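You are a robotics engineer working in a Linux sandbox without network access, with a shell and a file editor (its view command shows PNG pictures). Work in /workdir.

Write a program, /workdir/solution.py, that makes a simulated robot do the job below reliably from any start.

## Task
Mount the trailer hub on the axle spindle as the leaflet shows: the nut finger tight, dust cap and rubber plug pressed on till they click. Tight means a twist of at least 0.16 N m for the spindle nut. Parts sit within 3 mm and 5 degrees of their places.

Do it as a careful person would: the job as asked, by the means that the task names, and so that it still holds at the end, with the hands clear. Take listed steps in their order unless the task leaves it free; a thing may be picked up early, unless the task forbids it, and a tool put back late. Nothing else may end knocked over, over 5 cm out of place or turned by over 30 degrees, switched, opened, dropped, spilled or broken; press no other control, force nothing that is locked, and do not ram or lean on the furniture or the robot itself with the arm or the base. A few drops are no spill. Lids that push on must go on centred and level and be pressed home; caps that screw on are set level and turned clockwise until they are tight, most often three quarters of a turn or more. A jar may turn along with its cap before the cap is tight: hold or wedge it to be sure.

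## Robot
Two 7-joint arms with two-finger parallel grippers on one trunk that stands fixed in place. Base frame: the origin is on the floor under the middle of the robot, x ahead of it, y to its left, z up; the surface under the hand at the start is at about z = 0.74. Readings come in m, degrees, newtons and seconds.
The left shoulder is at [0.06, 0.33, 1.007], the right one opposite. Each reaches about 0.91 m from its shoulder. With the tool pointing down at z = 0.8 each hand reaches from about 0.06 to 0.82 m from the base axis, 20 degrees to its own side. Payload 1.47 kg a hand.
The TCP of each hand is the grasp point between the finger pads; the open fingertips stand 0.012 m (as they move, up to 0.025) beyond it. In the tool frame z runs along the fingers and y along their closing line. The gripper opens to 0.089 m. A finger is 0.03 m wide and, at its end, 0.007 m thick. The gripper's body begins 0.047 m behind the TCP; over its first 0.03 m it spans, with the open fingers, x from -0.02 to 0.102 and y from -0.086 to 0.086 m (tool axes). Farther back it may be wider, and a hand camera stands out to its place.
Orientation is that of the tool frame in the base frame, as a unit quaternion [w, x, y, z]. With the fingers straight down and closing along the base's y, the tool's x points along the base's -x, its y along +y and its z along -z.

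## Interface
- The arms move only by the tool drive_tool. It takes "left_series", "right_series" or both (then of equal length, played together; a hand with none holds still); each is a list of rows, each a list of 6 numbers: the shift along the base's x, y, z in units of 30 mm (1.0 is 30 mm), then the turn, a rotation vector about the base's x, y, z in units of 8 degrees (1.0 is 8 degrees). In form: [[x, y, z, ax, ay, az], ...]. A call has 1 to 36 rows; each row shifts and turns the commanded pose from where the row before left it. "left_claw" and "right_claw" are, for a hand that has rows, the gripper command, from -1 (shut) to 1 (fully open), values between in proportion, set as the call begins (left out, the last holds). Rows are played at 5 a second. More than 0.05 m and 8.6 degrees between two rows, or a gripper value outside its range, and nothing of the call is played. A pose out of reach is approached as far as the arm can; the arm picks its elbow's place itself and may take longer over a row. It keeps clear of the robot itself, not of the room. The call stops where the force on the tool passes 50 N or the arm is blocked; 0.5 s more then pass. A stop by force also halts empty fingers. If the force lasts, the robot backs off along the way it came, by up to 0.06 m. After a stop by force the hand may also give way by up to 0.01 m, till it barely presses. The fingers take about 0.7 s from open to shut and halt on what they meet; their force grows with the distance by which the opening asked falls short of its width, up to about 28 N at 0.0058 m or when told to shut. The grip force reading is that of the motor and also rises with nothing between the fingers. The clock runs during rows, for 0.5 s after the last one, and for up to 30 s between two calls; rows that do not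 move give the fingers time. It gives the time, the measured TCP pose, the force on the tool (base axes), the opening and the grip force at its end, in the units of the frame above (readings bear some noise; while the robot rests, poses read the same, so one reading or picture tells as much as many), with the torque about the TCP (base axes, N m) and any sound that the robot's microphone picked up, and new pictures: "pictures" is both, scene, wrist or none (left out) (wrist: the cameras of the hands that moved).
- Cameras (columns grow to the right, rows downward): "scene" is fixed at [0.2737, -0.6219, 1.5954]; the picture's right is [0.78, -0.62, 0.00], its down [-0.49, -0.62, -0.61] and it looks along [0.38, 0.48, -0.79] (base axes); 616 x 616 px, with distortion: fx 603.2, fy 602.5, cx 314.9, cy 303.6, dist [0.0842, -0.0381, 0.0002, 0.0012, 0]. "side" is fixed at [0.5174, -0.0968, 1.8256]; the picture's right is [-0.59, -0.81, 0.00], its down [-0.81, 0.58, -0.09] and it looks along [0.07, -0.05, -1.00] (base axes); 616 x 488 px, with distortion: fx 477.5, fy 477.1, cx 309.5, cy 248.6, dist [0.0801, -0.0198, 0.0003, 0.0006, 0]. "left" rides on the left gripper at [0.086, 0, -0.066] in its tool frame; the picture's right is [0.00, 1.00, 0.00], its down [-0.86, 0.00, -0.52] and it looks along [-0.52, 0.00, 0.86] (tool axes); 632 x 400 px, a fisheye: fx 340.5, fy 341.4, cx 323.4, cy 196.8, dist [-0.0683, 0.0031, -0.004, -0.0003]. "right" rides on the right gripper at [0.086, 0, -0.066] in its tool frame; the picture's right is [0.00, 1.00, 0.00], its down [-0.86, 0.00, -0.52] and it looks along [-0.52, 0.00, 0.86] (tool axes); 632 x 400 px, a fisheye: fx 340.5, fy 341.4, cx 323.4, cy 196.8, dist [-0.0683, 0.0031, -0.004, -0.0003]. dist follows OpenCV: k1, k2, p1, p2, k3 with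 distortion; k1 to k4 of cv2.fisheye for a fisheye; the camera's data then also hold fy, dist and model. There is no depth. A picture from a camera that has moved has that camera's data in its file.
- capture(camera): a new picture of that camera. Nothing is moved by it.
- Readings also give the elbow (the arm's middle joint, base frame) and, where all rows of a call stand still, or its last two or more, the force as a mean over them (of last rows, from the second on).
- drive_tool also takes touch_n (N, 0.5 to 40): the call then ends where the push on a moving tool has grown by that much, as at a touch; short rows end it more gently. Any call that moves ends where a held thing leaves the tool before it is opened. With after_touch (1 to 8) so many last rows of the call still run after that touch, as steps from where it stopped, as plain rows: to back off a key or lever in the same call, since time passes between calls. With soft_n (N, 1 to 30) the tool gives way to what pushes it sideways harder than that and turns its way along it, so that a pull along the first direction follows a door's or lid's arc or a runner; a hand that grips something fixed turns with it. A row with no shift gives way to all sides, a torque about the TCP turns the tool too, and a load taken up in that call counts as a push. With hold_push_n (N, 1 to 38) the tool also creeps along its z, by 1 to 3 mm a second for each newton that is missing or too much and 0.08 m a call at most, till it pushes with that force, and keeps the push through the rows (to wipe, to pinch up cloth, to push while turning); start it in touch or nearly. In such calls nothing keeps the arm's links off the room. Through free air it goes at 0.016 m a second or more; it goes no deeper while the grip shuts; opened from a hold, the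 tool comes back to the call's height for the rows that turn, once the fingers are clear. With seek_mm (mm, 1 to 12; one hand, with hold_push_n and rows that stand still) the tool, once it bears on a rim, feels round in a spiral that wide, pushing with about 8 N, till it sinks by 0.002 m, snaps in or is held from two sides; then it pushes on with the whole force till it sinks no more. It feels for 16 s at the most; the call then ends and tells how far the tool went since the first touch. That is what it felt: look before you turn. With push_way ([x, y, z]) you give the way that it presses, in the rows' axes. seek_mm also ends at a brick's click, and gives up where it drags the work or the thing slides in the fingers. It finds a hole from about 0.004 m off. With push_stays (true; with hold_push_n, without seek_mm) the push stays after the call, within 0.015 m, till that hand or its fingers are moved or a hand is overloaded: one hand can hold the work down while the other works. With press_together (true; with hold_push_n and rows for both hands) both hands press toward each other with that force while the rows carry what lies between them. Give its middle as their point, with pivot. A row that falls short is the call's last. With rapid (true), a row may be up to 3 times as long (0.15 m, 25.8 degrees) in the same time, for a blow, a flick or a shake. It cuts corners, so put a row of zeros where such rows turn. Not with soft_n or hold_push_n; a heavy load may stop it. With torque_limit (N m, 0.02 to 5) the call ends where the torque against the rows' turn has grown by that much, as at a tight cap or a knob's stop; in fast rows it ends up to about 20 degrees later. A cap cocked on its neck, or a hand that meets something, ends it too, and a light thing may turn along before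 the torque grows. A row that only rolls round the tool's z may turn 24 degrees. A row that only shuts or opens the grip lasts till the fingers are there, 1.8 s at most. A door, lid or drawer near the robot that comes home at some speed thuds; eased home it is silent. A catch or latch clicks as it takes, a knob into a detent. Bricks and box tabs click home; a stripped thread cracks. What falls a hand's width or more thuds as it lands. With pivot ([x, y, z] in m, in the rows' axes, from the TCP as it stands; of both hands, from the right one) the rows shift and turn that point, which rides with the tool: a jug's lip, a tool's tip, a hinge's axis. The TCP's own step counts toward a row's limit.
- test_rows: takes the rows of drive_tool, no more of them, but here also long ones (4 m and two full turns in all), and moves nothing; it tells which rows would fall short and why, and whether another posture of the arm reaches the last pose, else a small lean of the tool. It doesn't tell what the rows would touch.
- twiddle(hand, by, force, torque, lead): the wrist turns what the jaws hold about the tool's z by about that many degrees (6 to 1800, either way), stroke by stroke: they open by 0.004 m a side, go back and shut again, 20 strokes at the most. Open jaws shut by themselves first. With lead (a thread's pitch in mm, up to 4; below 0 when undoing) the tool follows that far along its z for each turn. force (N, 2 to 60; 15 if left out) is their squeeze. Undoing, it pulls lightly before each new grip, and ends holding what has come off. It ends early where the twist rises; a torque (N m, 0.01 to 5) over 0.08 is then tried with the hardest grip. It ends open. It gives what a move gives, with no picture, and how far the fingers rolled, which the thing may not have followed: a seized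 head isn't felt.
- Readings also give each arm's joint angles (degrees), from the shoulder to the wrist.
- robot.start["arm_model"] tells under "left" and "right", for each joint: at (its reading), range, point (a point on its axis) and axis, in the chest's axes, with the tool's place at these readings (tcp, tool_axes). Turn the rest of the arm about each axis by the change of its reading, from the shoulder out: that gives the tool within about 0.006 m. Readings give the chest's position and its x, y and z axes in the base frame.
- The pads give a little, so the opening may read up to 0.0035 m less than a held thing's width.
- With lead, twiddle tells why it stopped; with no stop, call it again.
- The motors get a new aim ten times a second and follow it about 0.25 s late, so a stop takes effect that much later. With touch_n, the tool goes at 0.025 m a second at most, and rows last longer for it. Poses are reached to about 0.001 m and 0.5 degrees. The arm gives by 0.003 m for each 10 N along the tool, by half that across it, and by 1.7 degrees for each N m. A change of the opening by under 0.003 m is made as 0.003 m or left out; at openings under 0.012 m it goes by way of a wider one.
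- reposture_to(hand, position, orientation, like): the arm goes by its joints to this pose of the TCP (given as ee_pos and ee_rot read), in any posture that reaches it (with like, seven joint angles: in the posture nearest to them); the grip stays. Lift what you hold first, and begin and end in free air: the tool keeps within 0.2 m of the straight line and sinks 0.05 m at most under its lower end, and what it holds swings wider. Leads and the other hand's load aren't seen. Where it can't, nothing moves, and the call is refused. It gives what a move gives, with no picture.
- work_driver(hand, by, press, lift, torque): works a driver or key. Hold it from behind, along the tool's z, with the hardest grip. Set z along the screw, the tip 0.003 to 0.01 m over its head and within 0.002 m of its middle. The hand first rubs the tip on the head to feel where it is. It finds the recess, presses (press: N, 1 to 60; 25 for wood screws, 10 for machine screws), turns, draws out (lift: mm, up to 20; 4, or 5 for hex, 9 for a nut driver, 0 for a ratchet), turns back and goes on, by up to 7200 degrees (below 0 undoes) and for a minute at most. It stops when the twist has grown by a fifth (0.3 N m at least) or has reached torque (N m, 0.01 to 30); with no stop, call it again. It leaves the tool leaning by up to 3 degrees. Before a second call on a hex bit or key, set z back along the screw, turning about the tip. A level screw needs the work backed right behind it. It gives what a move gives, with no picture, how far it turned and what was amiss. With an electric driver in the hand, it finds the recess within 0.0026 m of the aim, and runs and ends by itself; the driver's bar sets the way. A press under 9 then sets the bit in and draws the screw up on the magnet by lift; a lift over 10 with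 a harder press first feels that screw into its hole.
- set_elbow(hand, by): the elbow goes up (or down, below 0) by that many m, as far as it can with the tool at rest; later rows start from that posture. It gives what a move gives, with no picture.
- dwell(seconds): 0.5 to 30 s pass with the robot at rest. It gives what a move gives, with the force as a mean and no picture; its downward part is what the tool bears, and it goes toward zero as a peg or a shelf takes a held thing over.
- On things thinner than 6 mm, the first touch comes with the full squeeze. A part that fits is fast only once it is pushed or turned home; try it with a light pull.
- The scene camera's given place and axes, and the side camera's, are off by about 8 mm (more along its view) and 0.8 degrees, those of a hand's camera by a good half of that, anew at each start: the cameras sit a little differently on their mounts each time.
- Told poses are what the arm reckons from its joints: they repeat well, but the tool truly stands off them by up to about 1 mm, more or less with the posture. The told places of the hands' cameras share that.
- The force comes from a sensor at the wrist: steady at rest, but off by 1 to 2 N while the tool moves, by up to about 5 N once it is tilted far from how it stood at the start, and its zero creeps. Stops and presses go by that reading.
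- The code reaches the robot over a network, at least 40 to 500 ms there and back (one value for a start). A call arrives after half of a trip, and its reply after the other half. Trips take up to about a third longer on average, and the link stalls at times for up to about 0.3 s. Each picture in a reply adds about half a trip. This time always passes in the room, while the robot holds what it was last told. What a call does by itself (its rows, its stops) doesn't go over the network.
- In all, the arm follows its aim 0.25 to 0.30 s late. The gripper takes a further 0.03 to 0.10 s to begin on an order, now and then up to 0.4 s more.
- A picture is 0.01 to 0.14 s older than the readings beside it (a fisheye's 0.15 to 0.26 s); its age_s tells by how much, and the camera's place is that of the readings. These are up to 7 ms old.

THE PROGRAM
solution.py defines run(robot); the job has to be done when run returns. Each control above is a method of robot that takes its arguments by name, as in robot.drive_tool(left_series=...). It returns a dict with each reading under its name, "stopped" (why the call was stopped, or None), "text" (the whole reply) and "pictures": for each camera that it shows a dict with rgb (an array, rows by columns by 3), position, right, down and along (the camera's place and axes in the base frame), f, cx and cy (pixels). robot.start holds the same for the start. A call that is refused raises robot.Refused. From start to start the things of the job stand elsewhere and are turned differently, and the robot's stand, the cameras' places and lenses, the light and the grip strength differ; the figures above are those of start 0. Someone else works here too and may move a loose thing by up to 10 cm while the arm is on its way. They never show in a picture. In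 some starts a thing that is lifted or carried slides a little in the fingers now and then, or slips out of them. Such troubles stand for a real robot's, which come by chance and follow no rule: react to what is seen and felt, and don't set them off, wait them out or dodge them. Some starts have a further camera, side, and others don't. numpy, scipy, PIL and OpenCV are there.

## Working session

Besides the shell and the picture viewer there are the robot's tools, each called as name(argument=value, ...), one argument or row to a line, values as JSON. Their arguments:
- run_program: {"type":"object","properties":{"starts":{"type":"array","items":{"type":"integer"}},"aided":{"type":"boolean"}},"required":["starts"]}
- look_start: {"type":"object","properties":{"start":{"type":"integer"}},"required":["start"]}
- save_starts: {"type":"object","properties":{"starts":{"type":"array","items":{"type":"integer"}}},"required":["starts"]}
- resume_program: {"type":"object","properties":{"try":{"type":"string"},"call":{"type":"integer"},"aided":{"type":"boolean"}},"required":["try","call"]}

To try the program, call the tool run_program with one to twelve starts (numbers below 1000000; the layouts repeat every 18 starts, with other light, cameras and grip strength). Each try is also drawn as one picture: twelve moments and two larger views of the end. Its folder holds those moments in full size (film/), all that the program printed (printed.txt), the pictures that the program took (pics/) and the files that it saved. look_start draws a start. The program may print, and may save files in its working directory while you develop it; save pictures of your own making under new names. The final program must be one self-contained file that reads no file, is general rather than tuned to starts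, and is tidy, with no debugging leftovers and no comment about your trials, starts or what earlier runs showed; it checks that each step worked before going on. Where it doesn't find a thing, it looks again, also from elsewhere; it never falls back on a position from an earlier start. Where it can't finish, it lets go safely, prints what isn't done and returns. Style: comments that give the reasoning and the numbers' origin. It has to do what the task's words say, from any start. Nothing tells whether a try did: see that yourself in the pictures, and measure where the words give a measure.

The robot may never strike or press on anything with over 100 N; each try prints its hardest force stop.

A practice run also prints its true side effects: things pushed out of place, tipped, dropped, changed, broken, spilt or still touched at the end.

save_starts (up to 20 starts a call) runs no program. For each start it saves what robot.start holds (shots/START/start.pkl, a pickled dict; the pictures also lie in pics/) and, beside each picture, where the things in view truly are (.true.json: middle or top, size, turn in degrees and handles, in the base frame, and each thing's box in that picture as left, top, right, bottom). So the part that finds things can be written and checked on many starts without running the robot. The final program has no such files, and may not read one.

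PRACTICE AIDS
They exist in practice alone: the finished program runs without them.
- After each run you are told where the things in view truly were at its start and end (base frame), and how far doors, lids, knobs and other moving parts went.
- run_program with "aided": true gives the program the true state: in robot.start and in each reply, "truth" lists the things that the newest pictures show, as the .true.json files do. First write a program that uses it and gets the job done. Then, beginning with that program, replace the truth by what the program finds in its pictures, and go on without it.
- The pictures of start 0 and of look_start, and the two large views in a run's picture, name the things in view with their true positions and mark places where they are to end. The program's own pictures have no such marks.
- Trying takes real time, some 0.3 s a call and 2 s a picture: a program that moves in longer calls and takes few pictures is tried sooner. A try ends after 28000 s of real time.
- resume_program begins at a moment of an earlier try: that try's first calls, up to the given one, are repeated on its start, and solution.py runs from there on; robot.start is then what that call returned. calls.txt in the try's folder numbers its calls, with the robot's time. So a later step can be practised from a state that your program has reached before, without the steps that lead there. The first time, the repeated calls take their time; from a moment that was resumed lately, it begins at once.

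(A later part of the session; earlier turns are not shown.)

```bash
cd /workdir; ls; wc -l src/*.py solution.py; cat dev/build.sh; cat src/a_head.py
```

```text
__pycache__
dev
pics
runs
shots
solution.py
src
src_v1
src_v2
src_v3
start0
v
   154 src/a_head.py
   299 src/b_vision.py
   204 src/c_arm.py
   208 src/d_bench.py
   131 src/e_plan.py
   423 src/f_job.py
    40 src/z_dev.py
  1459 solution.py
  2918 total
#!/bin/bash
cd /workdir; if [ "$1" = final ]; then cat src/[a-y]_*.py | grep -v '^ *note(' > solution.py; else cat src/[a-z]_*.py > solution.py; fi; python3 -m py_compile solution.py && wc -l solution.py
"""Mounts a trailer hub on its spindle, part by part as the leaflet shows.

Lengths are in mm and angles in degrees, in the base frame unless said otherwise.
A pose of the tool is (x, y, z, yaw, pitch): yaw is the way the hand's camera faces and
pitch leans the fingers that way; at pitch 0 they point straight down.
"""
from copy import copy
from dataclasses import dataclass, replace
from functools import cache, partial
from itertools import product
from typing import NamedTuple

import cv2
import numpy as np
from scipy.optimize import least_squares
from scipy.spatial.transform import Rotation

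# Tints are log(red/green) and log(green/blue) less those of the table's wood in the
# same picture, which takes out the light's colour and the camera's cast.
GREY, ORANGE, YELLOW, RED = (-0.16, -0.28), (0.35, 0.0), (0.01, 0.43), (0.44, -0.21)


class Edge(NamedTuple):
    """A round edge of a part. Black rubber shows only its outline: where its wall faces the
    camera, the edge is seen at the wall's foot, `wall` lower (below 0 for the wall of a bore)."""
    radius: float
    height: float
    wall: float = 0.0


@dataclass(frozen=True)
class Part:
    """A round part. The sizes are measured on the parts; heights count from its underside."""
    name: str
    height: float
    radius: float
    seat: float     # height of its underside above the table once it is mounted
    width: float    # the gripper's reading when it holds the part
    squeeze: float  # the opening asked for: 6 mm short gives the full force, rubber gets less
    bite: float     # height of the fingertips on the part
    edges: tuple    # by which it is seen from above
    band: float     # radius at which it is plain and has its tint, at the first edge's height
    tint: tuple = GREY

    def bold_edges(self):
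        """The edges that are true circles: the nut's outline is a hexagon."""
        return self.edges[:1] if self is NUT else self.edges


SEAL = Part("grease seal", 8, 28, 45, 56, 45, 0, (Edge(22.0, 7.5), Edge(28.2, 7.5)), 25.3, ORANGE)
LARGE = Part("large bearing", 16, 27, 54, 52.6, 45, 1, (Edge(15.4, 16), Edge(22.6, 16)), 19)
HUB = Part("hub", 77, 64, 46, 55.6, 45, 50, (Edge(64, 40), Edge(22.8, 77)), 57)
SMALL = Part("small bearing", 15, 22.5, 108, 43.2, 36, 4, (Edge(10.5, 15), Edge(21.7, 15)), 16)
WASHER = Part("washer", 3, 19, 123, 38.2, 31, -5, (Edge(9.0, 3), Edge(19.0, 3)), 14)
NUT = Part("nut", 15, 15.6, 126.5, 27, 20, 4, (Edge(8.5, 15), Edge(14.3, 15)), 11.5)
RETAINER = Part("nut retainer", 11, 18.5, 132.5, 36.7, 31, 1, (Edge(9.1, 11), Edge(18.6, 11)), 14, YELLOW)
CAP = Part("dust cap", 41, 28.5, 117, 56.5, 53, 18, (Edge(10.4, 41), Edge(26.7, 41)), 18)
PLUG = Part("rubber plug", 13, 16, 155, 31.3, 28, 2.5, (Edge(16, 11.5, 7.5),), 10)
PARTS = (SEAL, LARGE, HUB, SMALL, WASHER, NUT, RETAINER, CAP, PLUG)  # the leaflet's order

# A part that falls may land upside down. The seal, the washer and the nut are the same on both sides.
UPSIDE_DOWN = {
    LARGE: replace(LARGE, bite=4, edges=(Edge(15.4, 16), Edge(25, 16)), band=20),
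    SMALL: replace(SMALL, bite=1, edges=(Edge(10.5, 15), Edge(17.5, 15)), band=14),
    RETAINER: replace(RETAINER, edges=(Edge(18.6, 11), Edge(9.1, 1.5))),
    CAP: replace(CAP, edges=(Edge(28.3, 41), Edge(10.4, 1.5))),
    PLUG: replace(PLUG, edges=(Edge(16, 9.5, 7.5),)),
}

PLUG_STEM_RADIUS = 10.2

SPINDLE_TOP, SPINDLE_TIP_RADIUS = 149.3, 8
PLATE_TOP, PLATE_HALF = 8, 70
REST_TOP, RIDGE_HALF = 21, (29, 7.5)  # the washer lies on the ridge of a wooden rest
REST_BASE, REST_HALF = 12, (35, 39.5)
FLANGE_TOP = 45
STUD_TOP, STUD_CIRCLE = 65, 49  # the hub's four wheel studs
LEAFLET_HALF, LEAFLET_TOP, LEAFLET_LEAN = 205, 280, np.radians(29)

UP = np.array([0.0, 0.0, 1.0])

# Where parts are sought: all of the table top that the two hands reach (middle, half sides).
AREA = (np.array([570.0, 0.0]), (380, 780))


class Trouble(Exception):
    """A step did not work."""


class Lost(Trouble):
    """The part is no longer between the fingers."""


def heading(angle):
    """The unit vectors, in the table's plane, at these angles."""
    return np.stack([np.cos(np.radians(angle)), np.sin(np.radians(angle))], -1)


def at_height(xy, z):
    xy = np.asarray(xy, float)[..., :2]
    return np.concatenate([xy, np.broadcast_to(z, xy.shape[:-1])[..., None]], -1)


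def apart(a, b):
    """Distance in the table's plane."""
    return np.linalg.norm(np.asarray(a)[..., :2] - np.asarray(b)[..., :2], axis=-1)


def tilt(axis):
    return np.degrees(np.arccos(min(axis[2], 1)))


def leaning(angle, toward):
    """The axis that leans by an angle toward a heading."""
    return at_height(np.sin(np.radians(angle)) * heading(toward), np.cos(np.radians(angle)))


def lean_of(axis):
    """The least turn that brings the upright onto an axis."""
    return Rotation.from_quat([*np.cross(UP, axis), 1 + axis[2]])


# ---------------------------------------------------------------- the hand's shape

def tool_axes(yaw, pitch):
    return Rotation.from_euler("ZY", [yaw, 180 - pitch], degrees=True)


def fingertip(opening):
    """How far the tips stand beyond the TCP: 12 mm when open, more as their 55 mm links swing in."""
    return np.sqrt(55 ** 2 - (opening / 2 - 9) ** 2) - 30


def hand_blocks(opening):
    """Blocks of points (tool frame) that fill the hand; the first four are the fingers."""
    y, z = opening / 2, fingertip(opening)
    boxes = [((-15, 15), (y, y + 7), (z - 11, z)),           # fingertip
             ((-15, 15), (y, y + 14), (z - 50, z - 11)),     # finger
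             ((-9, 9), (y, y + 28), (-45, z - 42)),          # link
             ((-9, 9), (20, y + 45), (-70, -42)),            # knuckle
             ((-28, 28), (0, 52), (-77, -47)),               # palm
             ((-38, 38), (0, 52), (-120, -77)),              # body
             ((-60, -38), (0, 18), (-120, -82)),             # box at the back
             ((38, 110), (0, 14), (-100, -63)),              # camera on its bracket
             ((-48, 48), (0, 48), (-170, -120))]             # wrist
    blocks = []
    for box in boxes:
        step = 11 if blocks else 5.5  # the fingertips go closest to things
        sides = [np.linspace(low, high, int((high - low) / step) + 2) for low, high in box]
        points = np.stack(np.meshgrid(*sides), -1).reshape(-1, 3)
        blocks += [points, points * (1, -1, 1)]
    return blocks
```

```bash
cd /workdir; cat src/b_vision.py
```

```text
# ---------------------------------------------------------------- seeing

class View:
    """One picture of a hand's fisheye camera."""

    def __init__(self, picture, mount):
        self.rgb = np.ascontiguousarray(picture["rgb"])
        self.focal = np.array([picture["f"], picture["fy"]])
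        self.middle = np.array([picture["cx"], picture["cy"]])
        self.dist = np.array(picture["dist"], float)
        self.told_place = 1000 * np.array(picture["position"])
        self.told_axes = Rotation.from_matrix([picture[k] for k in ("right", "down", "along")]).as_matrix()
        self.correct(mount)
        # Wood is the one large warm surface, and the yardstick for all colours.
        tone = np.log(self.rgb.astype(np.float32) + 8)
        warm = tints(tone)
        wood = (abs(warm[..., 0] - 0.2) < 0.18) & (abs(warm[..., 1] - 0.47) < 0.33) & (self.rgb[..., 1] > 50)
        self.tone = tone - np.median(tone[wood if wood.sum() > 2000 else tone[..., 0] > 0], 0)
        rows, columns = np.indices(wood.shape)  # the lens shows a disc of about 1 rad
        self.valid = (np.hypot(columns - self.middle[0], rows - self.middle[1]) < self.focal[0]).astype(np.float32)
        self.valid[:3] = self.valid[-3:] = self.valid[:, :3] = self.valid[:, -3:] = 0

    def correct(self, mount):
        """Apply how far the camera sits off its told place (shift and turn, in its own axes)."""
        self.place = self.told_place + mount[:3] @ self.told_axes
        self.axes = Rotation.from_rotvec(-mount[3:6], degrees=True).as_matrix() @ self.told_axes

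    def squared(self, axis, pivot):
        """The view as it would be if all were turned about a pivot till that axis stood upright."""
        view, turn = copy(self), lean_of(axis).as_matrix()
        view.place, view.axes = pivot + (self.place - pivot) @ turn, self.axes @ turn
        return view

    def hide(self, points):
        """Leave out the part of the picture that a body with these points covers."""
        outline = cv2.convexHull(self.project(points).astype(np.int32))
        cv2.fillPoly(self.valid, [outline], 0)
        cv2.polylines(self.valid, [outline], True, 0, 7)

    def project(self, points):
        q = (points - self.place) @ self.axes.T
        r = np.hypot(q[..., 0], q[..., 1]) + 1e-9
        t = np.minimum(np.arctan2(r, q[..., 2]), 1.4)  # the lens model folds back beyond 80 degrees
        bent = t * np.polyval(np.r_[self.dist[::-1], 1], t * t)
        return self.middle + self.focal * q[..., :2] * (bent / r)[..., None]

    def bearings(self, pixels):
        flat = ((pixels - self.middle) / self.focal).reshape(-1, 1, 2)
        return at_height(cv2.fisheye.undistortPoints(flat, np.eye(3), self.dist)[:, 0], 1.0)

    def on_plane(self, bearings, z):
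        rays = bearings @ self.axes
        return self.place + rays * ((z - self.place[2]) / rays[:, 2:])

    def sample(self, image, points):
        return cv2.remap(image, self.project(points).astype(np.float32), None, cv2.INTER_CUBIC)


def tints(tone):
    return tone[..., :2] - tone[..., 1:]


def is_wood(tone):
    return (np.linalg.norm(tints(tone), axis=-1) < 0.17) & (tone.mean(-1) > -0.7)


def cells(centre, counts, size):
    """The x, y of the cells of a map around a centre."""
    sides = [size * (np.arange(n) - (n - 1) / 2) for n in np.broadcast_to(counts, 2)]
    return np.asarray(centre)[:2] + np.stack(np.meshgrid(*sides), -1)


def calibrate(views, table):
    """How the camera truly sits on the hand, and the table's height, from the wood's grain.

    A speck of grain must fall on the same spot of the table in all views. These differ
    in place, yaw and pitch, which fixes all six figures of the mount.
    """
    sift, specks = cv2.SIFT_create(1500, contrastThreshold=0.008), []
    for view in views:
        xy = cells(view.on_plane(np.array([[0, -0.1, 1]]), table)[0], 750, 0.8)
        plane = at_height(xy, table)
        wood = is_wood(view.sample(view.tone, plane)) & (view.sample(view.valid, plane) > 0.5)
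        grey = cv2.cvtColor(view.sample(view.rgb, plane), cv2.COLOR_RGB2GRAY)
        found, looks = sift.detectAndCompute(grey, cv2.erode(wood.astype(np.uint8), np.ones((13, 13))))
        if len(found) > 10:
            specks.append((view, at_height(xy[0, 0] + 0.8 * cv2.KeyPoint_convert(found), table), looks))
    pairs = []
    for i, (one, here, looks) in enumerate(specks):
        for other, there, others in specks[:i]:
            a, b = np.array([(m.queryIdx, m.trainIdx) for m, n in cv2.BFMatcher().knnMatch(looks, others, k=2)
                             if m.distance < 0.75 * n.distance], int).reshape(-1, 2).T
            near = apart(here[a], there[b]) < 40
            if near.sum() > 5:
                pairs.append((one, other, one.bearings(one.project(here[a[near]])), other.project(there[b[near]])))
    if len(pairs) < 2 * len(views):
        raise Trouble("too little of the table's grain is seen to calibrate a hand's camera")

    def misfit(guess):
        for view in views:
            view.correct(guess)
        return np.concatenate([(other.project(one.on_plane(rays, guess[6])) - pixels).ravel()
                               for one, other, rays, pixels in pairs])

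    guess = np.r_[np.zeros(6), table]
    for loss, pixels in (("soft_l1", 2.0), ("cauchy", 0.6)):
        guess = least_squares(misfit, guess, loss=loss, f_scale=pixels, x_scale="jac", max_nfev=40).x
    if np.median(abs(misfit(guess))) > 1.5:
        raise Trouble("the views of a hand's camera do not agree")
    return guess[:6], guess[6]


class Plan:
    """Views blended into a map of one level plane. Only what lies at its height comes out sharp."""

    def __init__(self, views, centre, half, z, size=1.0):
        counts = np.ceil(np.broadcast_to(half, 2) / size / 4).astype(int)
        self.size, self.xy = size, cells(centre, 8 * counts, size)
        coarse = at_height(cells(centre, counts, 8 * size), z)
        tone, edge, total = 0, 0, 1e-12
        for view in views:
            # Near and steep views count most. Projection is smooth: every 8th cell is enough.
            distance = np.linalg.norm(coarse - view.place, axis=-1)
            merit = max(view.place[2] - z, 0) ** 4 / distance ** 6
            pixels, merit = (cv2.resize(a.astype(np.float32), None, fx=8, fy=8) for a in (view.project(coarse), merit))
            weight = merit * cv2.remap(view.valid, pixels, None, cv2.INTER_NEAREST)
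            seen = cv2.remap(view.tone, pixels, None, cv2.INTER_LINEAR)
            dx, dy = (cv2.Sobel(seen, -1, *way, scale=0.125 / size) for way in ((1, 0), (0, 1)))
            xx, yy, xy = (cv2.transform(a, np.ones((1, 3))) for a in (dx * dx, dy * dy, dx * dy))
            # Edges as doubled angles, so that dark-on-light equals light-on-dark; their
            # strength levels off at 8 % a mm, about twice that of the wood's grain.
            edge = edge + (xx - yy + 2j * xy) * (weight / (xx + yy + 0.08 ** 2))
            tone, total = tone + seen * weight[..., None], total + weight
        self.tone, self.seen = (tone / total[..., None]).astype(np.float32), total > 1e-9
        self.edge = (edge / total).astype(np.complex64)

    def ring(self, radius):
        offsets = cells((0, 0), 2 * int(radius / self.size) + 7, self.size)
        weights = np.exp(-0.5 * ((apart(offsets, (0, 0)) - radius) / (0.6 * self.size)) ** 2)
        return weights / weights.sum(), np.arctan2(offsets[..., 1], offsets[..., 0])

    def ring_mean(self, values, radius):
        return cv2.filter2D(values, -1, self.ring(radius)[0])

    def ring_edge(self, radius):
        """For each cell, how much of a circle round it is an edge (0 to 1)."""
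        weights, angle = self.ring(radius)
        return (cv2.filter2D(self.edge.real.copy(), -1, weights * np.cos(2 * angle))
                + cv2.filter2D(self.edge.imag.copy(), -1, weights * np.sin(2 * angle)))

    def best(self, score):
        cell = np.unravel_index(np.argmax(score), score.shape)
        return float(score[cell]), self.xy[cell]

    def at(self, values, xy):
        column, row = np.moveaxis(np.rint((xy - self.xy[0, 0]) / self.size).astype(int), -1, 0)
        return values[row.clip(0, len(values) - 1), column.clip(0, values.shape[1] - 1)]

    def near(self, values, xy):
        return values[apart(self.xy, xy) < 1.5].max()

    def sides(self, centre, yaws, distance, along):
        """For each yaw, how much of a straight side is an edge; it faces that way, so far from the centre."""
        xy = centre[:2] + distance * heading(yaws)[..., None, :] + along[:, None] * heading(yaws + 90)[..., None, :]
        return (self.at(self.edge, xy).mean(-1) * np.exp(-2j * np.radians(yaws))).real


def likeness(part, plan_at):
    """For each cell, how well the part fits there: about 0.7 for the part itself.

    plan_at(height) gives the plan at that height on the part.
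    """
    edges = [plan_at(edge.height).ring_edge(edge.radius) for edge in part.edges]
    plan, outermost = plan_at(part.edges[0].height), max(part.edges).radius
    tone = plan.ring_mean(plan.tone, part.band)
    mottle = np.sqrt(np.maximum(plan.ring_mean(plan.tone ** 2, part.band) - tone ** 2, 0).mean(-1))
    score = (np.min(edges, 0) + np.mean(edges, 0)) / 2 - 0.4 * mottle
    score -= 2 * np.maximum(np.linalg.norm(tints(tone) - part.tint, axis=-1) - 0.06, 0)
    if outermost - part.band > 4:  # a narrower ring is all edge in a blurred picture
        score -= np.maximum(plan.ring_edge(part.band), 0)
    if part.name == PLUG.name:  # it has few edges to tell it by, but it is black
        score -= np.maximum(tone.mean(-1) + 0.55, 0)
    return np.where(plan.ring_mean(plan.seen.astype(np.float32), outermost) > 0.7, score, -1)


def polygon_yaw(views, centre, z, corners, across):
    """The way one side of a regular polygon faces."""
    yaws = np.arange(0, 360 / corners)
    half_side = across / 2 * np.tan(np.pi / corners)
    fit = Plan(views, centre, across, z, across / 80).sides(
        centre, yaws[:, None] + np.arange(0, 360, 360 / corners), across / 2, np.linspace(-0.9, 0.9, 25) * half_side)
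    return np.degrees(np.angle(np.sum(fit.mean(1) * np.exp(1j * np.radians(yaws * corners))))) / corners


def yaw_of(part, views, place):
    """The way a flat of the nut faces, a stud of the hub stands, or the rest's ridge runs."""
    if part is NUT:
        return polygon_yaw(views, place, place[2] + part.height, 6, part.width)
    if part is HUB:  # bright studs on a dark flange
        plan, yaws = Plan(views, place, 64, place[2] + STUD_TOP - 3), np.arange(0, 360, 2)
        bright = plan.at(plan.tone.mean(-1), place[:2] + STUD_CIRCLE * heading(yaws))
        return np.degrees(np.angle(np.sum(bright * np.exp(4j * np.radians(yaws))))) / 4
    if part is WASHER:
        plan, yaws = Plan(views, place, 64, place[2] - REST_TOP + REST_BASE), np.arange(0, 180, 2)
        along = np.linspace(-32, 32, 33)
        return float(yaws[np.argmax(sum(plan.sides(place, yaws + 90 * k, REST_HALF[k % 2], along) for k in range(4)))])
    return 0.0


@dataclass
class Fit:
    """Where a part's edges were found."""
    place: np.ndarray
    axis: np.ndarray
    share: float  # of the points on the edges, those that were seen where they belong


def trace(views, place, edges, axis=UP, sink=0.05, lean=0.05, blur=1.0, reach=6):
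    """Refine a place and axis to a fraction of a pixel from the edges round them.

    They may be off by `reach` sideways, by about `sink` in height and `lean` degrees in
    tilt. Blur shifts an edge evenly all round, so the radii may be off by about `blur`.
    """
    views = [view.squared(axis, place) for view in views]
    plans = [Plan(views, place, max(edges).radius + reach + 3, place[2] + edge.height, 0.5) for edge in edges]
    score = sum(plan.ring_edge(edge.radius) for plan, edge in zip(plans, edges))
    start = plans[0].best(score - 9.0 * (apart(plans[0].xy, place) > reach))[1]
    guess = first = np.r_[start, place[2], 0, 0, [edge.radius for edge in edges]]
    doubt = np.r_[9, 9, sink, lean, lean, [blur] * len(edges)]
    spokes, offsets = heading(np.arange(0, 360, 6)), np.arange(-2.4, 2.5, 0.1)

    def frame(x):
        return Rotation.from_rotvec([x[3], x[4], 0], degrees=True).as_matrix()

    def misfit(x):
        gaps = []
        for view, rays, heights, k in marks:
            eye, rays = (view.place - x[:3]) @ frame(x), rays @ view.axes @ frame(x)
            gaps.append(apart(eye + rays * ((heights - eye[2]) / rays[:, 2])[:, None], (0, 0)) - x[5 + k])
        return np.concatenate([0.5 * (x - first) / doubt, *gaps])

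    for _ in range(3):
        marks = []
        for view in views:
            for k, edge in enumerate(edges):
                facing = edge.wall * (spokes @ (view.place - guess[:3])[:2] - edge.radius) > 0
                heights = edge.height - abs(edge.wall) * facing
                points = guess[:3] + at_height((guess[5 + k] + offsets)[:, None, None] * spokes, heights) @ frame(guess).T
                strip = cv2.GaussianBlur(view.sample(view.rgb.astype(np.float32), points), (1, 0), 0.1, sigmaY=2.5)
                slope = np.linalg.norm(np.gradient(strip, 0.1, axis=0), axis=-1)
                step = np.argmax(slope * np.cos(offsets / 2.2)[:, None], 0), np.arange(len(spokes))
                sure = (slope[step] > 6) & (abs(offsets[step[0]]) < 2) & (view.sample(view.valid, points)[step] > 0.5)
                if sure.any():
                    marks.append((view, view.bearings(view.project(points[step][sure])), heights[sure], k))
        fit = least_squares(misfit, guess, loss=lambda z: robust(z, len(first)), f_scale=0.25)
        guess = fit.x
    share = np.sum(abs(fit.fun[len(first):]) < 0.5) / (len(views) * len(edges) * len(spokes))
    return Fit(place + lean_of(axis).apply(guess[:3] - place), lean_of(axis).apply(frame(guess)[:, 2]), share)


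def robust(squares, plain):
    """Cauchy's loss with its derivatives, but plain squares for the first few residuals."""
    loss = np.array([np.log1p(squares), 1 / (1 + squares), -1 / (1 + squares) ** 2])
    loss[:, :plain] = squares[:plain], np.ones(plain), np.zeros(plain)
    return loss


def pose_of(part, views, spot):
    """How a fallen part lies near a spot on what bears it: its shape that way up and its fit, or None.

    Either side may be up, and it may lean any way; each such pose is tried, 12 degrees and 4 mm apart.
    """
    shapes, found = {part, UPSIDE_DOWN.get(part, part)}, {}
    axes = [leaning(angle, toward) for angle, count in ((0, 1), (12, 6), (24, 11), (36, 15))
            for toward in np.arange(count) * 360 / count]
    for axis in axes:
        squared = [view.squared(axis, spot) for view in views]
        plan_at = cache(lambda height: Plan(squared, spot, part.radius + 26, spot[2] + height))
        for shape, z in product(shapes, range(0, 25, 4)):
            score = likeness(shape, lambda height: plan_at(z + height))
            score, xy = plan_at(z + part.edges[0].height).best(score - 9.0 * (apart(plan_at(z + part.edges[0].height).xy, spot) > 22))
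            if score > found.get(shape, [0.25])[0]:  # what is not this part scores 0.2 at most
                found[shape] = score, spot + lean_of(axis).apply(at_height(xy, spot[2] + z) - spot), axis
    fits = {shape: trace(views, place, shape.bold_edges(), axis, sink=2, lean=6, blur=0.3, reach=2)
            for shape, (_, place, axis) in found.items()}
    note("pose", part.name, spot, [(s is part, round(found[s][0], 2), f.place, round(tilt(f.axis)), round(f.share, 2)) for s, f in fits.items()])
    if max([fit.share for fit in fits.values()], default=0) < 0.4:
        return None
    shape = max(fits, key=lambda shape: fits[shape].share)
    if part is PLUG and len(fits) == 2:  # its outline is the same either way up, but the stem shows
        fit = fits[shape]
        plan = Plan([view.squared(fit.axis, fit.place) for view in views], fit.place, 16,
                    fit.place[2] + shape.edges[0].height + 3.5, 0.5)
        stem = plan.near(plan.ring_edge(PLUG_STEM_RADIUS), fit.place)
        note("stem", stem)
        shape = UPSIDE_DOWN[part] if stem > 0.2 else part  # about 0.4 with the stem up, and under 0.1 without
    return shape, fits[shape]
```

```bash
cd /workdir; cat src/c_arm.py src/d_bench.py
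```

```text
# ---------------------------------------------------------------- moving

class Arm:
    """One arm with its gripper and camera. Every move starts from the measured pose."""

    FULL_OPENING = 88.9
    WRIST_REACH = 644  # shoulder to wrist is 649 mm with the elbow straight
    TURNS = (40, 320)  # yaw from the arm's own bearing that the last joint's 175 degrees allow

    def __init__(self, robot, name):
        self.robot, self.name, self.side = robot, name, 1 if name == "left" else -1
        start = robot.start
        first_joint = start["arm_model"][name]["point"][0] @ np.array(start["chest axes"])
        self.shoulder = 1000 * (start["chest position"] + first_joint)
        self.mount = np.zeros(6)
        self.spindle = None  # the spindle's foot in this arm's own reckoning, if it reaches there
        self.read(start)

    def read(self, reply):
        place = 1000 * np.array(reply[self.name + "_ee_pos"])
        self.axes = Rotation.from_quat(np.roll(reply[self.name + "_ee_rot"], -1))
        _, across, along = self.axes.as_matrix().T
        # Yaws a full turn apart are not the same to the last joint, so its angle picks the one.
        self.joints = reply[self.name + "_joint angles"]
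        about = self.yaw_for(place, 180 + self.joints[6])
        yaw = about + (np.degrees(np.arctan2(-across[0], across[1])) - about + 180) % 360 - 180
        self.pose = np.r_[place, yaw, np.degrees(np.arctan2(along[:2] @ heading(yaw), -along[2]))]
        self.opening = 1000 * reply[self.name + "_grip_width"]
        self.grip_force = reply[self.name + "_grasp_force"]
        self.force = np.array(reply[self.name + "_contact_force"])
        self.heard = reply.get("heard") or ""

    def point(self, offset):
        """Where a point of the tool frame is now."""
        return self.pose[:3] + self.axes.apply(offset)

    def offset_of(self, point):
        return self.axes.inv().apply(point - self.pose[:3])

    def yaw_for(self, place, turn):
        """The yaw that is `turn` from the arm's bearing to a place; at 180 the last joint is centred."""
        x, y = place[:2] - self.shoulder[:2]
        return np.degrees(np.arctan2(y, x)) + self.side * turn

    def turn_for(self, place, yaw):
        return (self.side * (yaw - self.yaw_for(place, 0))) % 360

    def spare_reach(self, pose):
        """The wrist lies 247 mm behind the TCP and 76 mm to the shoulder's side of the tool."""
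        along = tool_axes(*pose[3:]).apply((0, 0, 1))
        back = self.shoulder - (pose[:3] - 247 * along)
        sideways = back - (back @ along) * along
        return self.WRIST_REACH - np.linalg.norm(back - 76 * sideways / np.linalg.norm(sideways))

    def within_reach(self, pose):
        """The pose, drawn toward the shoulder as far as need be."""
        pose = np.array(pose, float)
        while self.spare_reach(pose) < 0:
            pose[:2] -= 3 * heading(self.yaw_for(pose, 0))
        return pose

    def call(self, control, **arguments):
        """Use one of the robot's controls; returns why it was stopped, if it was."""
        try:
            reply = getattr(self.robot, control)(**arguments)
        except self.robot.Refused as refusal:
            raise Trouble(f"the {self.name} arm refuses: {refusal}") from refusal
        self.read(reply)
        if "left the tool" in (reply["stopped"] or ""):
            raise Lost(f"a part slipped out of the {self.name} hand")
        return reply["stopped"]

    def play(self, rows, opening=None, **options):
        """Play rows of (shift, rotation vector). Only a stop that the options ask for is no trouble."""
        arguments = {self.name + "_series": (np.array(rows, float) / (30, 30, 30, 8, 8, 8)).tolist()}
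        if opening is not None:
            arguments[self.name + "_claw"] = 2 * min(opening / self.FULL_OPENING, 1) - 1
        stop = self.call("drive_tool", **arguments, **options)
        if stop and not options:
            raise Trouble(f"the {self.name} arm was {stop}")
        return stop

    def move(self, goal, opening=None, stride=40):
        """Go in a straight line through free air."""
        goal = np.array(goal, float)
        for _ in range(5):
            gap = goal - self.pose
            count = int(max(np.linalg.norm(gap[:3]) / stride, np.hypot(*gap[3:]) / 7.5)) + 1
            path = np.linspace(self.pose, goal, count + 1)[:35]  # a call has 36 rows at the most
            axes = [self.axes] + [tool_axes(*pose[3:]) for pose in path[1:]]
            turns = [(b * a.inv()).as_rotvec(degrees=True) for a, b in zip(axes, axes[1:])]
            self.play(np.r_[np.c_[np.diff(path[:, :3], axis=0), turns], np.zeros((2, 6))], opening)
            if np.abs(goal - self.pose).max() < 2:
                return
        raise Trouble(f"the {self.name} arm does not get to where it should")

    def twist(self):
        """How far the first joint has drifted from facing the hand."""
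        return abs(self.joints[0] + self.side * self.yaw_for(self.pose, 0))

    def swing(self, place, axes, like):
        """Go by the joints to any place and axes, high in free air, in the posture nearest to these angles."""
        stop = self.call("reposture_to", hand=self.name, position=(np.array(place) / 1000).tolist(),
                         orientation=np.roll(axes.as_quat(), 1).tolist(), like=list(like))
        if stop:
            raise Trouble(f"the {self.name} arm was {stop}")

    def settle(self, goal, offset=(0, 0, 0)):
        """Bring a point of the tool down onto a place, to within some tenths of a mm.

        The joints move in steps, which scatter the tool by about 0.3 mm. So the aim
        is put right by the mean of four readings on the way.
        """
        for k, z in enumerate(np.linspace(self.point(offset)[2], goal[2], 5)[1:], 1):
            shift = (at_height(goal, z) - self.point(offset)) / (k, k, 1)
            count = int(np.linalg.norm(shift) / 15) + 1
            self.play([np.r_[shift / count, 0, 0, 0]] * count)

    def rise(self, z):
        """Go straight up to at least this height."""
        if self.pose[2] < z - 2:
            self.move(self.within_reach(np.r_[self.pose[:2], z, self.pose[3:]]), stride=25)

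    def lower(self, depth, touch=5, stride=3):
        """Go straight down so far, or to a touch; says whether something was touched."""
        count = min(int(max(depth, 0) / stride) + 1, 36)
        return bool(self.play([[0, 0, -max(depth, 0) / count, 0, 0, 0]] * count, touch_n=touch))

    def grip(self, opening):
        self.play(np.zeros((2, 6)), opening)

    def look(self):
        view = View(self.robot.capture(camera=self.name)["pictures"][self.name], self.mount)
        for block in hand_blocks(self.opening)[:6]:
            view.hide(self.point(block))
        return view


@dataclass
class Hold:
    """How a part sits in a hand, or is to."""
    arm: Arm
    part: Part
    shape: Part         # the part as it is seen and gripped: itself, or upside down
    offset: np.ndarray  # the middle of its underside, in the tool frame
    pitch: float        # the tool's pitch at which the part is level
    bite: float         # height of the fingertips on the part
    room: float = 18    # the fingers come down this much wider than the part
    yaw: float = 0.0    # the tool's yaw less the part's
    neat: bool = True   # fit for mounting; any other hold only serves to bring the part into the open

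    def place(self):
        return self.arm.point(self.offset)

    def gape(self):
        return self.shape.width + self.room

    def pose_for(self, place, yaw, axis=UP):
        """The pose that has the part at a place, as near to that axis as the tool's pitch can bring it."""
        pitch = self.pitch - np.degrees(np.arctan2(axis[:2] @ heading(yaw), axis[2]))
        return np.r_[place - tool_axes(yaw, pitch).apply(self.offset), yaw, pitch]

    def over(self, pose, z):
        """The pose above another at which the part and the fingertips are no lower than z."""
        under = tool_axes(*pose[3:]).apply(self.offset)[2] + min(self.bite, 0)
        return np.r_[pose[:2], z - under + self.shape.radius * abs(np.sin(np.radians(pose[4] - self.pitch))), pose[3:]]

    def body(self):
        """Points (tool frame) that fill the hand and outline the part."""
        rim = self.shape.radius * heading(np.arange(0, 360, 15))
        return np.concatenate([*hand_blocks(self.shape.width),
                               self.offset + tool_axes(0, self.pitch).inv().apply(at_height(rim, 0))])

    def check(self):
        """Make sure that the part is between the fingers."""
        if self.part is SEAL:  # too soft to tell by the grip's force, or for the robot to notice its loss
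            plan = Plan([self.arm.look()], self.place(), 24, self.place()[2] + SEAL.height)
            orange = np.mean(np.linalg.norm(tints(plan.tone) - ORANGE, axis=-1) < 0.2)
            note("orange", orange)
            held = orange > 0.06  # it fills a fifth of this square
        else:
            held = self.arm.grip_force > 4
        if not held:
            raise Lost(f"the {self.part.name} is not in the hand")

    def measure(self):
        """See where the part is in the fingers now."""
        self.check()
        if self.part is SEAL:  # squeezed, it is no longer round; its bore is wide enough to do without
            return
        arm, place, view = self.arm, self.place(), self.arm.look()
        edges, ahead = self.shape.bold_edges(), heading(arm.pose[3])
        fit = trace([view], place + np.r_[3 * ahead, 0], edges, blur=0.5)
        # One view cannot tell lower from nearer. The grip is good to 2 mm, so more than that is a slide down.
        shift = (fit.place - place)[:2] @ ahead
        if shift > 2.2:
            sight = view.place - fit.place - edges[0].height * UP
            fit = trace([view], place - UP * shift * sight[2] / (sight[:2] @ ahead), edges, blur=0.5, reach=2)
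        note("held", self.part.name, arm.opening, arm.grip_force, arm.offset_of(fit.place) - self.offset, fit.share, "err", _err(self.part, fit.place, arm))
        if fit.share < 0.25:
            raise Trouble(f"the {self.part.name} does not sit well in the hand")
        self.offset = arm.offset_of(fit.place)


# ---------------------------------------------------------------- what stands where

@dataclass
class Lying:
    """How a loose part lies."""
    place: np.ndarray  # the middle of its underside
    yaw: float         # see yaw_of
    shape: Part        # the part itself, or upside down
    axis: np.ndarray   # UP itself if it lies flat

    def top(self):
        return self.place[2] + self.shape.height * self.axis[2] + self.shape.radius * np.hypot(*self.axis[:2])


def block(xy, top, radius=0, half=(0, 0), yaw=0):
    """Something that stands on the table: a cylinder, or a box with these half sides."""
    return (*xy[:2], top, radius, *half, yaw)


def beside(points, blocks):
    """How far each point lies outside each block, seen from above."""
    to = points[:, None, :2] - blocks[:, :2]
    along, across = (abs((to * heading(blocks[:, 6] + 90 * k)).sum(-1)) - blocks[:, 4 + k] for k in (0, 1))
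    return np.hypot(np.maximum(along, 0), np.maximum(across, 0)) - blocks[:, 3]


class Bench:
    """The table, the spindle and the leaflet, and the parts that still lie loose."""

    SURE = 0.42  # a part scores 0.5 to 0.85 as itself; anything else stays under 0.33

    def __init__(self, views, table):
        self.table, self.loose, self.mounted, self.rest = table, {}, [], None
        self.handled = set()  # once lifted, a part may fall and land any way up
        self.find_spindle(views)
        self.find_leaflet(views)
        plan = Plan(views, *AREA, table, 4.0)
        self.top = cv2.convexHull(plan.xy[cv2.erode((is_wood(plan.tone) & plan.seen).astype(np.uint8),
                                                    np.ones((9, 9))) > 0].astype(np.float32))
        self.update_all(views)

    def find_spindle(self, views):
        plan = Plan(views, *AREA, self.table + PLATE_TOP, 2.0)
        off_red = np.linalg.norm(tints(plan.tone) - RED, axis=-1)
        score, plate = plan.best(-(plan.ring_mean(off_red, 45) + plan.ring_mean(off_red, 62)) / 2)
        if score < -0.25:
            raise Trouble("the spindle's red plate is not to be seen")
        plan = Plan(views, plate, 60, self.table + PLATE_TOP)  # the spindle's foot is the plate's dark middle
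        dark = np.linalg.norm(tints(plan.tone) - RED, axis=-1) > 0.25
        plate = plan.best(plan.ring_mean(dark.astype(np.float32), 20) - 1.0 * (apart(plan.xy, plate) > 15))[1]
        plan = Plan(views, plate, 24, self.table + SPINDLE_TOP, 0.5)
        near = apart(plan.xy, plate) < 10
        self.spindle = at_height(plan.best(plan.ring_edge(SPINDLE_TIP_RADIUS) - 1.0 * ~near)[1], self.table)
        self.plate_yaw = polygon_yaw(views, self.spindle, self.table + PLATE_TOP, 4, 2 * PLATE_HALF)

    def find_leaflet(self, views):
        """The leaflet's lower edge: a line of its width with paper behind, and wood before and beside."""
        plan = Plan(views, *AREA, self.table, 4.0)
        paper = (~is_wood(plan.tone) & plan.seen).astype(np.float32)
        fits = []
        for yaw in range(-45, 46, 2):
            xy = cells((0, 0), 125, 4.0)
            behind, aside = xy @ heading(yaw), abs(xy @ heading(yaw + 90))
            inside = (abs(behind - 12) < 12) & (aside < LEAFLET_HALF)
            around = (abs(behind) < 24) & (aside < LEAFLET_HALF + 40) & ~inside
            score = cv2.filter2D(paper, -1, inside / inside.sum() - around / around.sum(), borderType=cv2.BORDER_CONSTANT)
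            fits.append((*plan.best(score - 1.0 * (plan.xy[..., 0] < self.spindle[0])), yaw))
        self.leaflet = max(fits, key=lambda fit: fit[0])[1:]

    def hide_stack(self, views):
        for view, (x, y, top, radius, *_) in product(views, self.stack()):
            rim = np.array([x, y]) + radius * heading(np.arange(0, 360, 20))
            view.hide(np.r_[at_height(rim, top), at_height(rim, max(top - 60, self.table))])

    def clutter(self, views):
        """A map of where something lies on the table or the plate: 3 views in 4 see neither wood nor red there."""
        self.hide_stack(views)
        xy, odd, seen = cells(*AREA, 2.0), 0, 0
        for view in views:
            plane = at_height(xy, self.table + 6)
            tone = view.sample(view.tone, plane)
            counts = (view.sample(view.valid, plane) > 0.5) & (apart(xy, view.place) < 450)
            red = (np.linalg.norm(tints(tone) - RED, axis=-1) < 0.17) & (apart(xy, self.spindle) < 1.5 * PLATE_HALF)
            odd, seen = odd + (counts & ~is_wood(tone) & ~red), seen + counts
        top = cv2.fillPoly(np.zeros(odd.shape), [np.rint((self.top - xy[0, 0]) / 2).astype(np.int32)], 1)
        return xy, (odd > 0.75 * seen) & (top > 0) & (self.leaflet_height(xy, margin=10) == self.table)

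    def strays(self, views, part):
        """Spots where something of the part's size lies that is not accounted for, the likeliest first."""
        xy, odd = self.clutter(views)
        known = np.array(self.stack()[:1] + self.bolts() + [b for other in self.loose for b in self.outline(other)])
        odd[odd] = beside(xy[odd], known).min(1) > 3
        disc = apart(cells((0, 0), 2 * int(part.radius / 2) + 3, 2.0), (0, 0)) < part.radius + 2
        filled, spots = cv2.filter2D(odd.astype(np.float32), -1, disc / disc.sum()), []
        while filled.max() > 0.2 and len(spots) < 3:  # a ring, or a part on its side, fills a third of its disc
            spots.append(xy[np.unravel_index(filled.argmax(), filled.shape)])
            note("stray", spots[-1], filled.max())
            filled[apart(xy, spots[-1]) < 2 * part.radius] = 0
        return [at_height(spot, self.table) for spot in spots]

    def update_all(self, views):
        xy, odd = self.clutter(views)
        xy = xy[cv2.erode(odd.astype(np.uint8), np.ones((3, 3))) > 0]
        if len(xy):
            self.update(views, (xy.max(0) + xy.min(0)) / 2, np.ptp(xy, axis=0) / 2 + 40)

    def update(self, views, centre, half):
        """Look around a centre for the parts that lie flat; returns those that were seen.

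        A part that has been handled is only sought where it was left.
        """
        self.hide_stack(views)
        plan_at = cache(lambda z: Plan(views, centre, half, z))
        plan, finds = plan_at(self.table + SEAL.edges[0].height), []
        for part in PARTS[len(self.mounted):]:
            known = self.loose.get(part)
            if known and not plan.at(np.pad(plan.seen[25:-25, 25:-25], 25), known.place[:2]):
                continue  # where it lay is not in view, so there is no ground to think it elsewhere
            if part not in self.handled:
                poses = [(part, self.table + z, True) for z in ((0, REST_TOP) if part is WASHER else (0,))]
            else:
                poses = [(known.shape, known.place[2], self.lies_at(part, plan.xy))] if known and known.axis is UP else []
            finds += [(part, shape, z, np.where(where, likeness(shape, lambda height: plan_at(z + height)), -1))
                      for shape, z, where in poses]
        # One ring can pass for another, so the best fit claims its ground first. The hub, whose bore
        # looks like several parts, comes before all, and then the parts that lie where they lay.
        seen, taken = [], self.leaflet_height(plan.xy) > self.table
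        while finds:
            peaks = [plan.best(np.where(taken, -1, score)) for *_, score in finds]
            ranks = [score + (score > self.SURE) * (2 * (part is HUB) + self.lies_at(part, xy))
                     for (score, xy), (part, *_) in zip(peaks, finds)]
            (score, xy), (part, shape, z, _) = max(zip(ranks, peaks, finds), key=lambda entry: entry[0])[1:]
            if score < self.SURE:
                break
            place = at_height(xy, z)
            note("seen", part.name, shape is part, place, score) if not self.lies_at(part, xy) else 0
            self.loose[part] = Lying(place, yaw_of(part, views, place), shape, UP)
            if z == self.table + REST_TOP:
                self.rest = self.loose[part]
            seen.append(part)
            taken |= apart(plan.xy, place) < part.radius + 10
            finds = [find for find in finds if find[0] is not part]
        return seen

    def record(self, part, views, shape, fit):
        """Note how a fallen part lies. With nothing near to lean on, it lies flat on the table."""
        gap = beside(fit.place[None], self.obstacles(part)).min() - part.radius
        flat = tilt(fit.axis) < 6 and fit.place[2] < self.table + 2.5 or gap > 3 and tilt(fit.axis) < 20
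        place = at_height(fit.place, self.table) if flat else fit.place
        self.loose[part] = Lying(place, yaw_of(part, views, place), shape, UP if flat else fit.axis)

    def lies_at(self, part, xy):
        return part in self.loose and apart(self.loose[part].place, xy) < 8

    def leaflet_height(self, xy, margin=0):
        edge, yaw = self.leaflet
        behind, aside = (xy - edge) @ heading(yaw) + margin, abs((xy - edge) @ heading(yaw + 90))
        return self.table + np.clip(behind / np.tan(LEAFLET_LEAN), 0, LEAFLET_TOP) * (aside < LEAFLET_HALF + 20)

    def stack(self, mounted=None):
        """The spindle with what is on it."""
        sizes = [(45, 23), (95, 16), (SPINDLE_TOP, 11)]
        for part in self.mounted if mounted is None else mounted:
            sizes += [(part.seat + FLANGE_TOP, 64), (part.seat + STUD_TOP, 57), (part.seat + part.height, 29)] \
                if part is HUB else [(part.seat + part.height, part.radius)]
        return [block(self.spindle, self.table + top, radius) for top, radius in sizes]

    def bolts(self):
        return [block(self.spindle[:2] + 79 * heading(self.plate_yaw + turn), self.table + 14, 8) for turn in range(45, 360, 90)]

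    def outline(self, part):
        lying = self.loose[part]
        if part is not HUB:
            return [block(lying.place, lying.top(), part.radius)]
        studs = lying.place[:2] + STUD_CIRCLE * heading(lying.yaw + np.arange(0, 360, 90))
        return [*(block(xy, lying.place[2] + STUD_TOP, 8) for xy in studs),
                block(lying.place, lying.place[2] + FLANGE_TOP, 64), block(lying.place, lying.top(), 29)]

    def obstacles(self, but=None, mounted=None):
        """All that stands on the table, except the part that is to be taken."""
        blocks = self.stack(mounted) + self.bolts()
        blocks += [block(self.spindle, self.table + PLATE_TOP, 0, (PLATE_HALF, PLATE_HALF), self.plate_yaw)]
        for part in self.loose:
            blocks += self.outline(part) if part is not but else self.outline(part)[:4] if part is HUB else []
        if self.rest and self.rest is not self.loose.get(but):
            blocks += [block(self.rest.place, self.table + top, 1, half, self.rest.yaw)
                       for top, half in ((REST_BASE, REST_HALF), (REST_TOP, RIDGE_HALF))]
        return np.array(blocks)

    def clearance(self, points, blocks):
        """The least gap between points and what stands on the table; the way up from them is as free.

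        Heights are better known than outlines, so a gap above a thing counts 2.5 mm more.
        """
        low = points[points[:, 2] < blocks[:, 2].max(initial=0) + 20]
        gaps = np.maximum(beside(low, blocks), low[:, 2:] - blocks[:, 2] + 2.5).min(initial=20)
        over_leaflet = points[:, 2] - self.leaflet_height(points[:, :2], margin=8)
        return min(gaps, np.sin(LEAFLET_LEAN) * np.min(np.where(over_leaflet < points[:, 2] - self.table, over_leaflet, 999)))

    def high(self):
        """The height at which whatever moves over the table clears all on it."""
        return max(top for _, _, top, *_ in self.stack()) + 15

    def low(self):
        """The height that clears the loose things, wherever someone may have pushed them."""
        return max([self.table + REST_TOP] + [lying.top() for lying in self.loose.values()]) + 15
```

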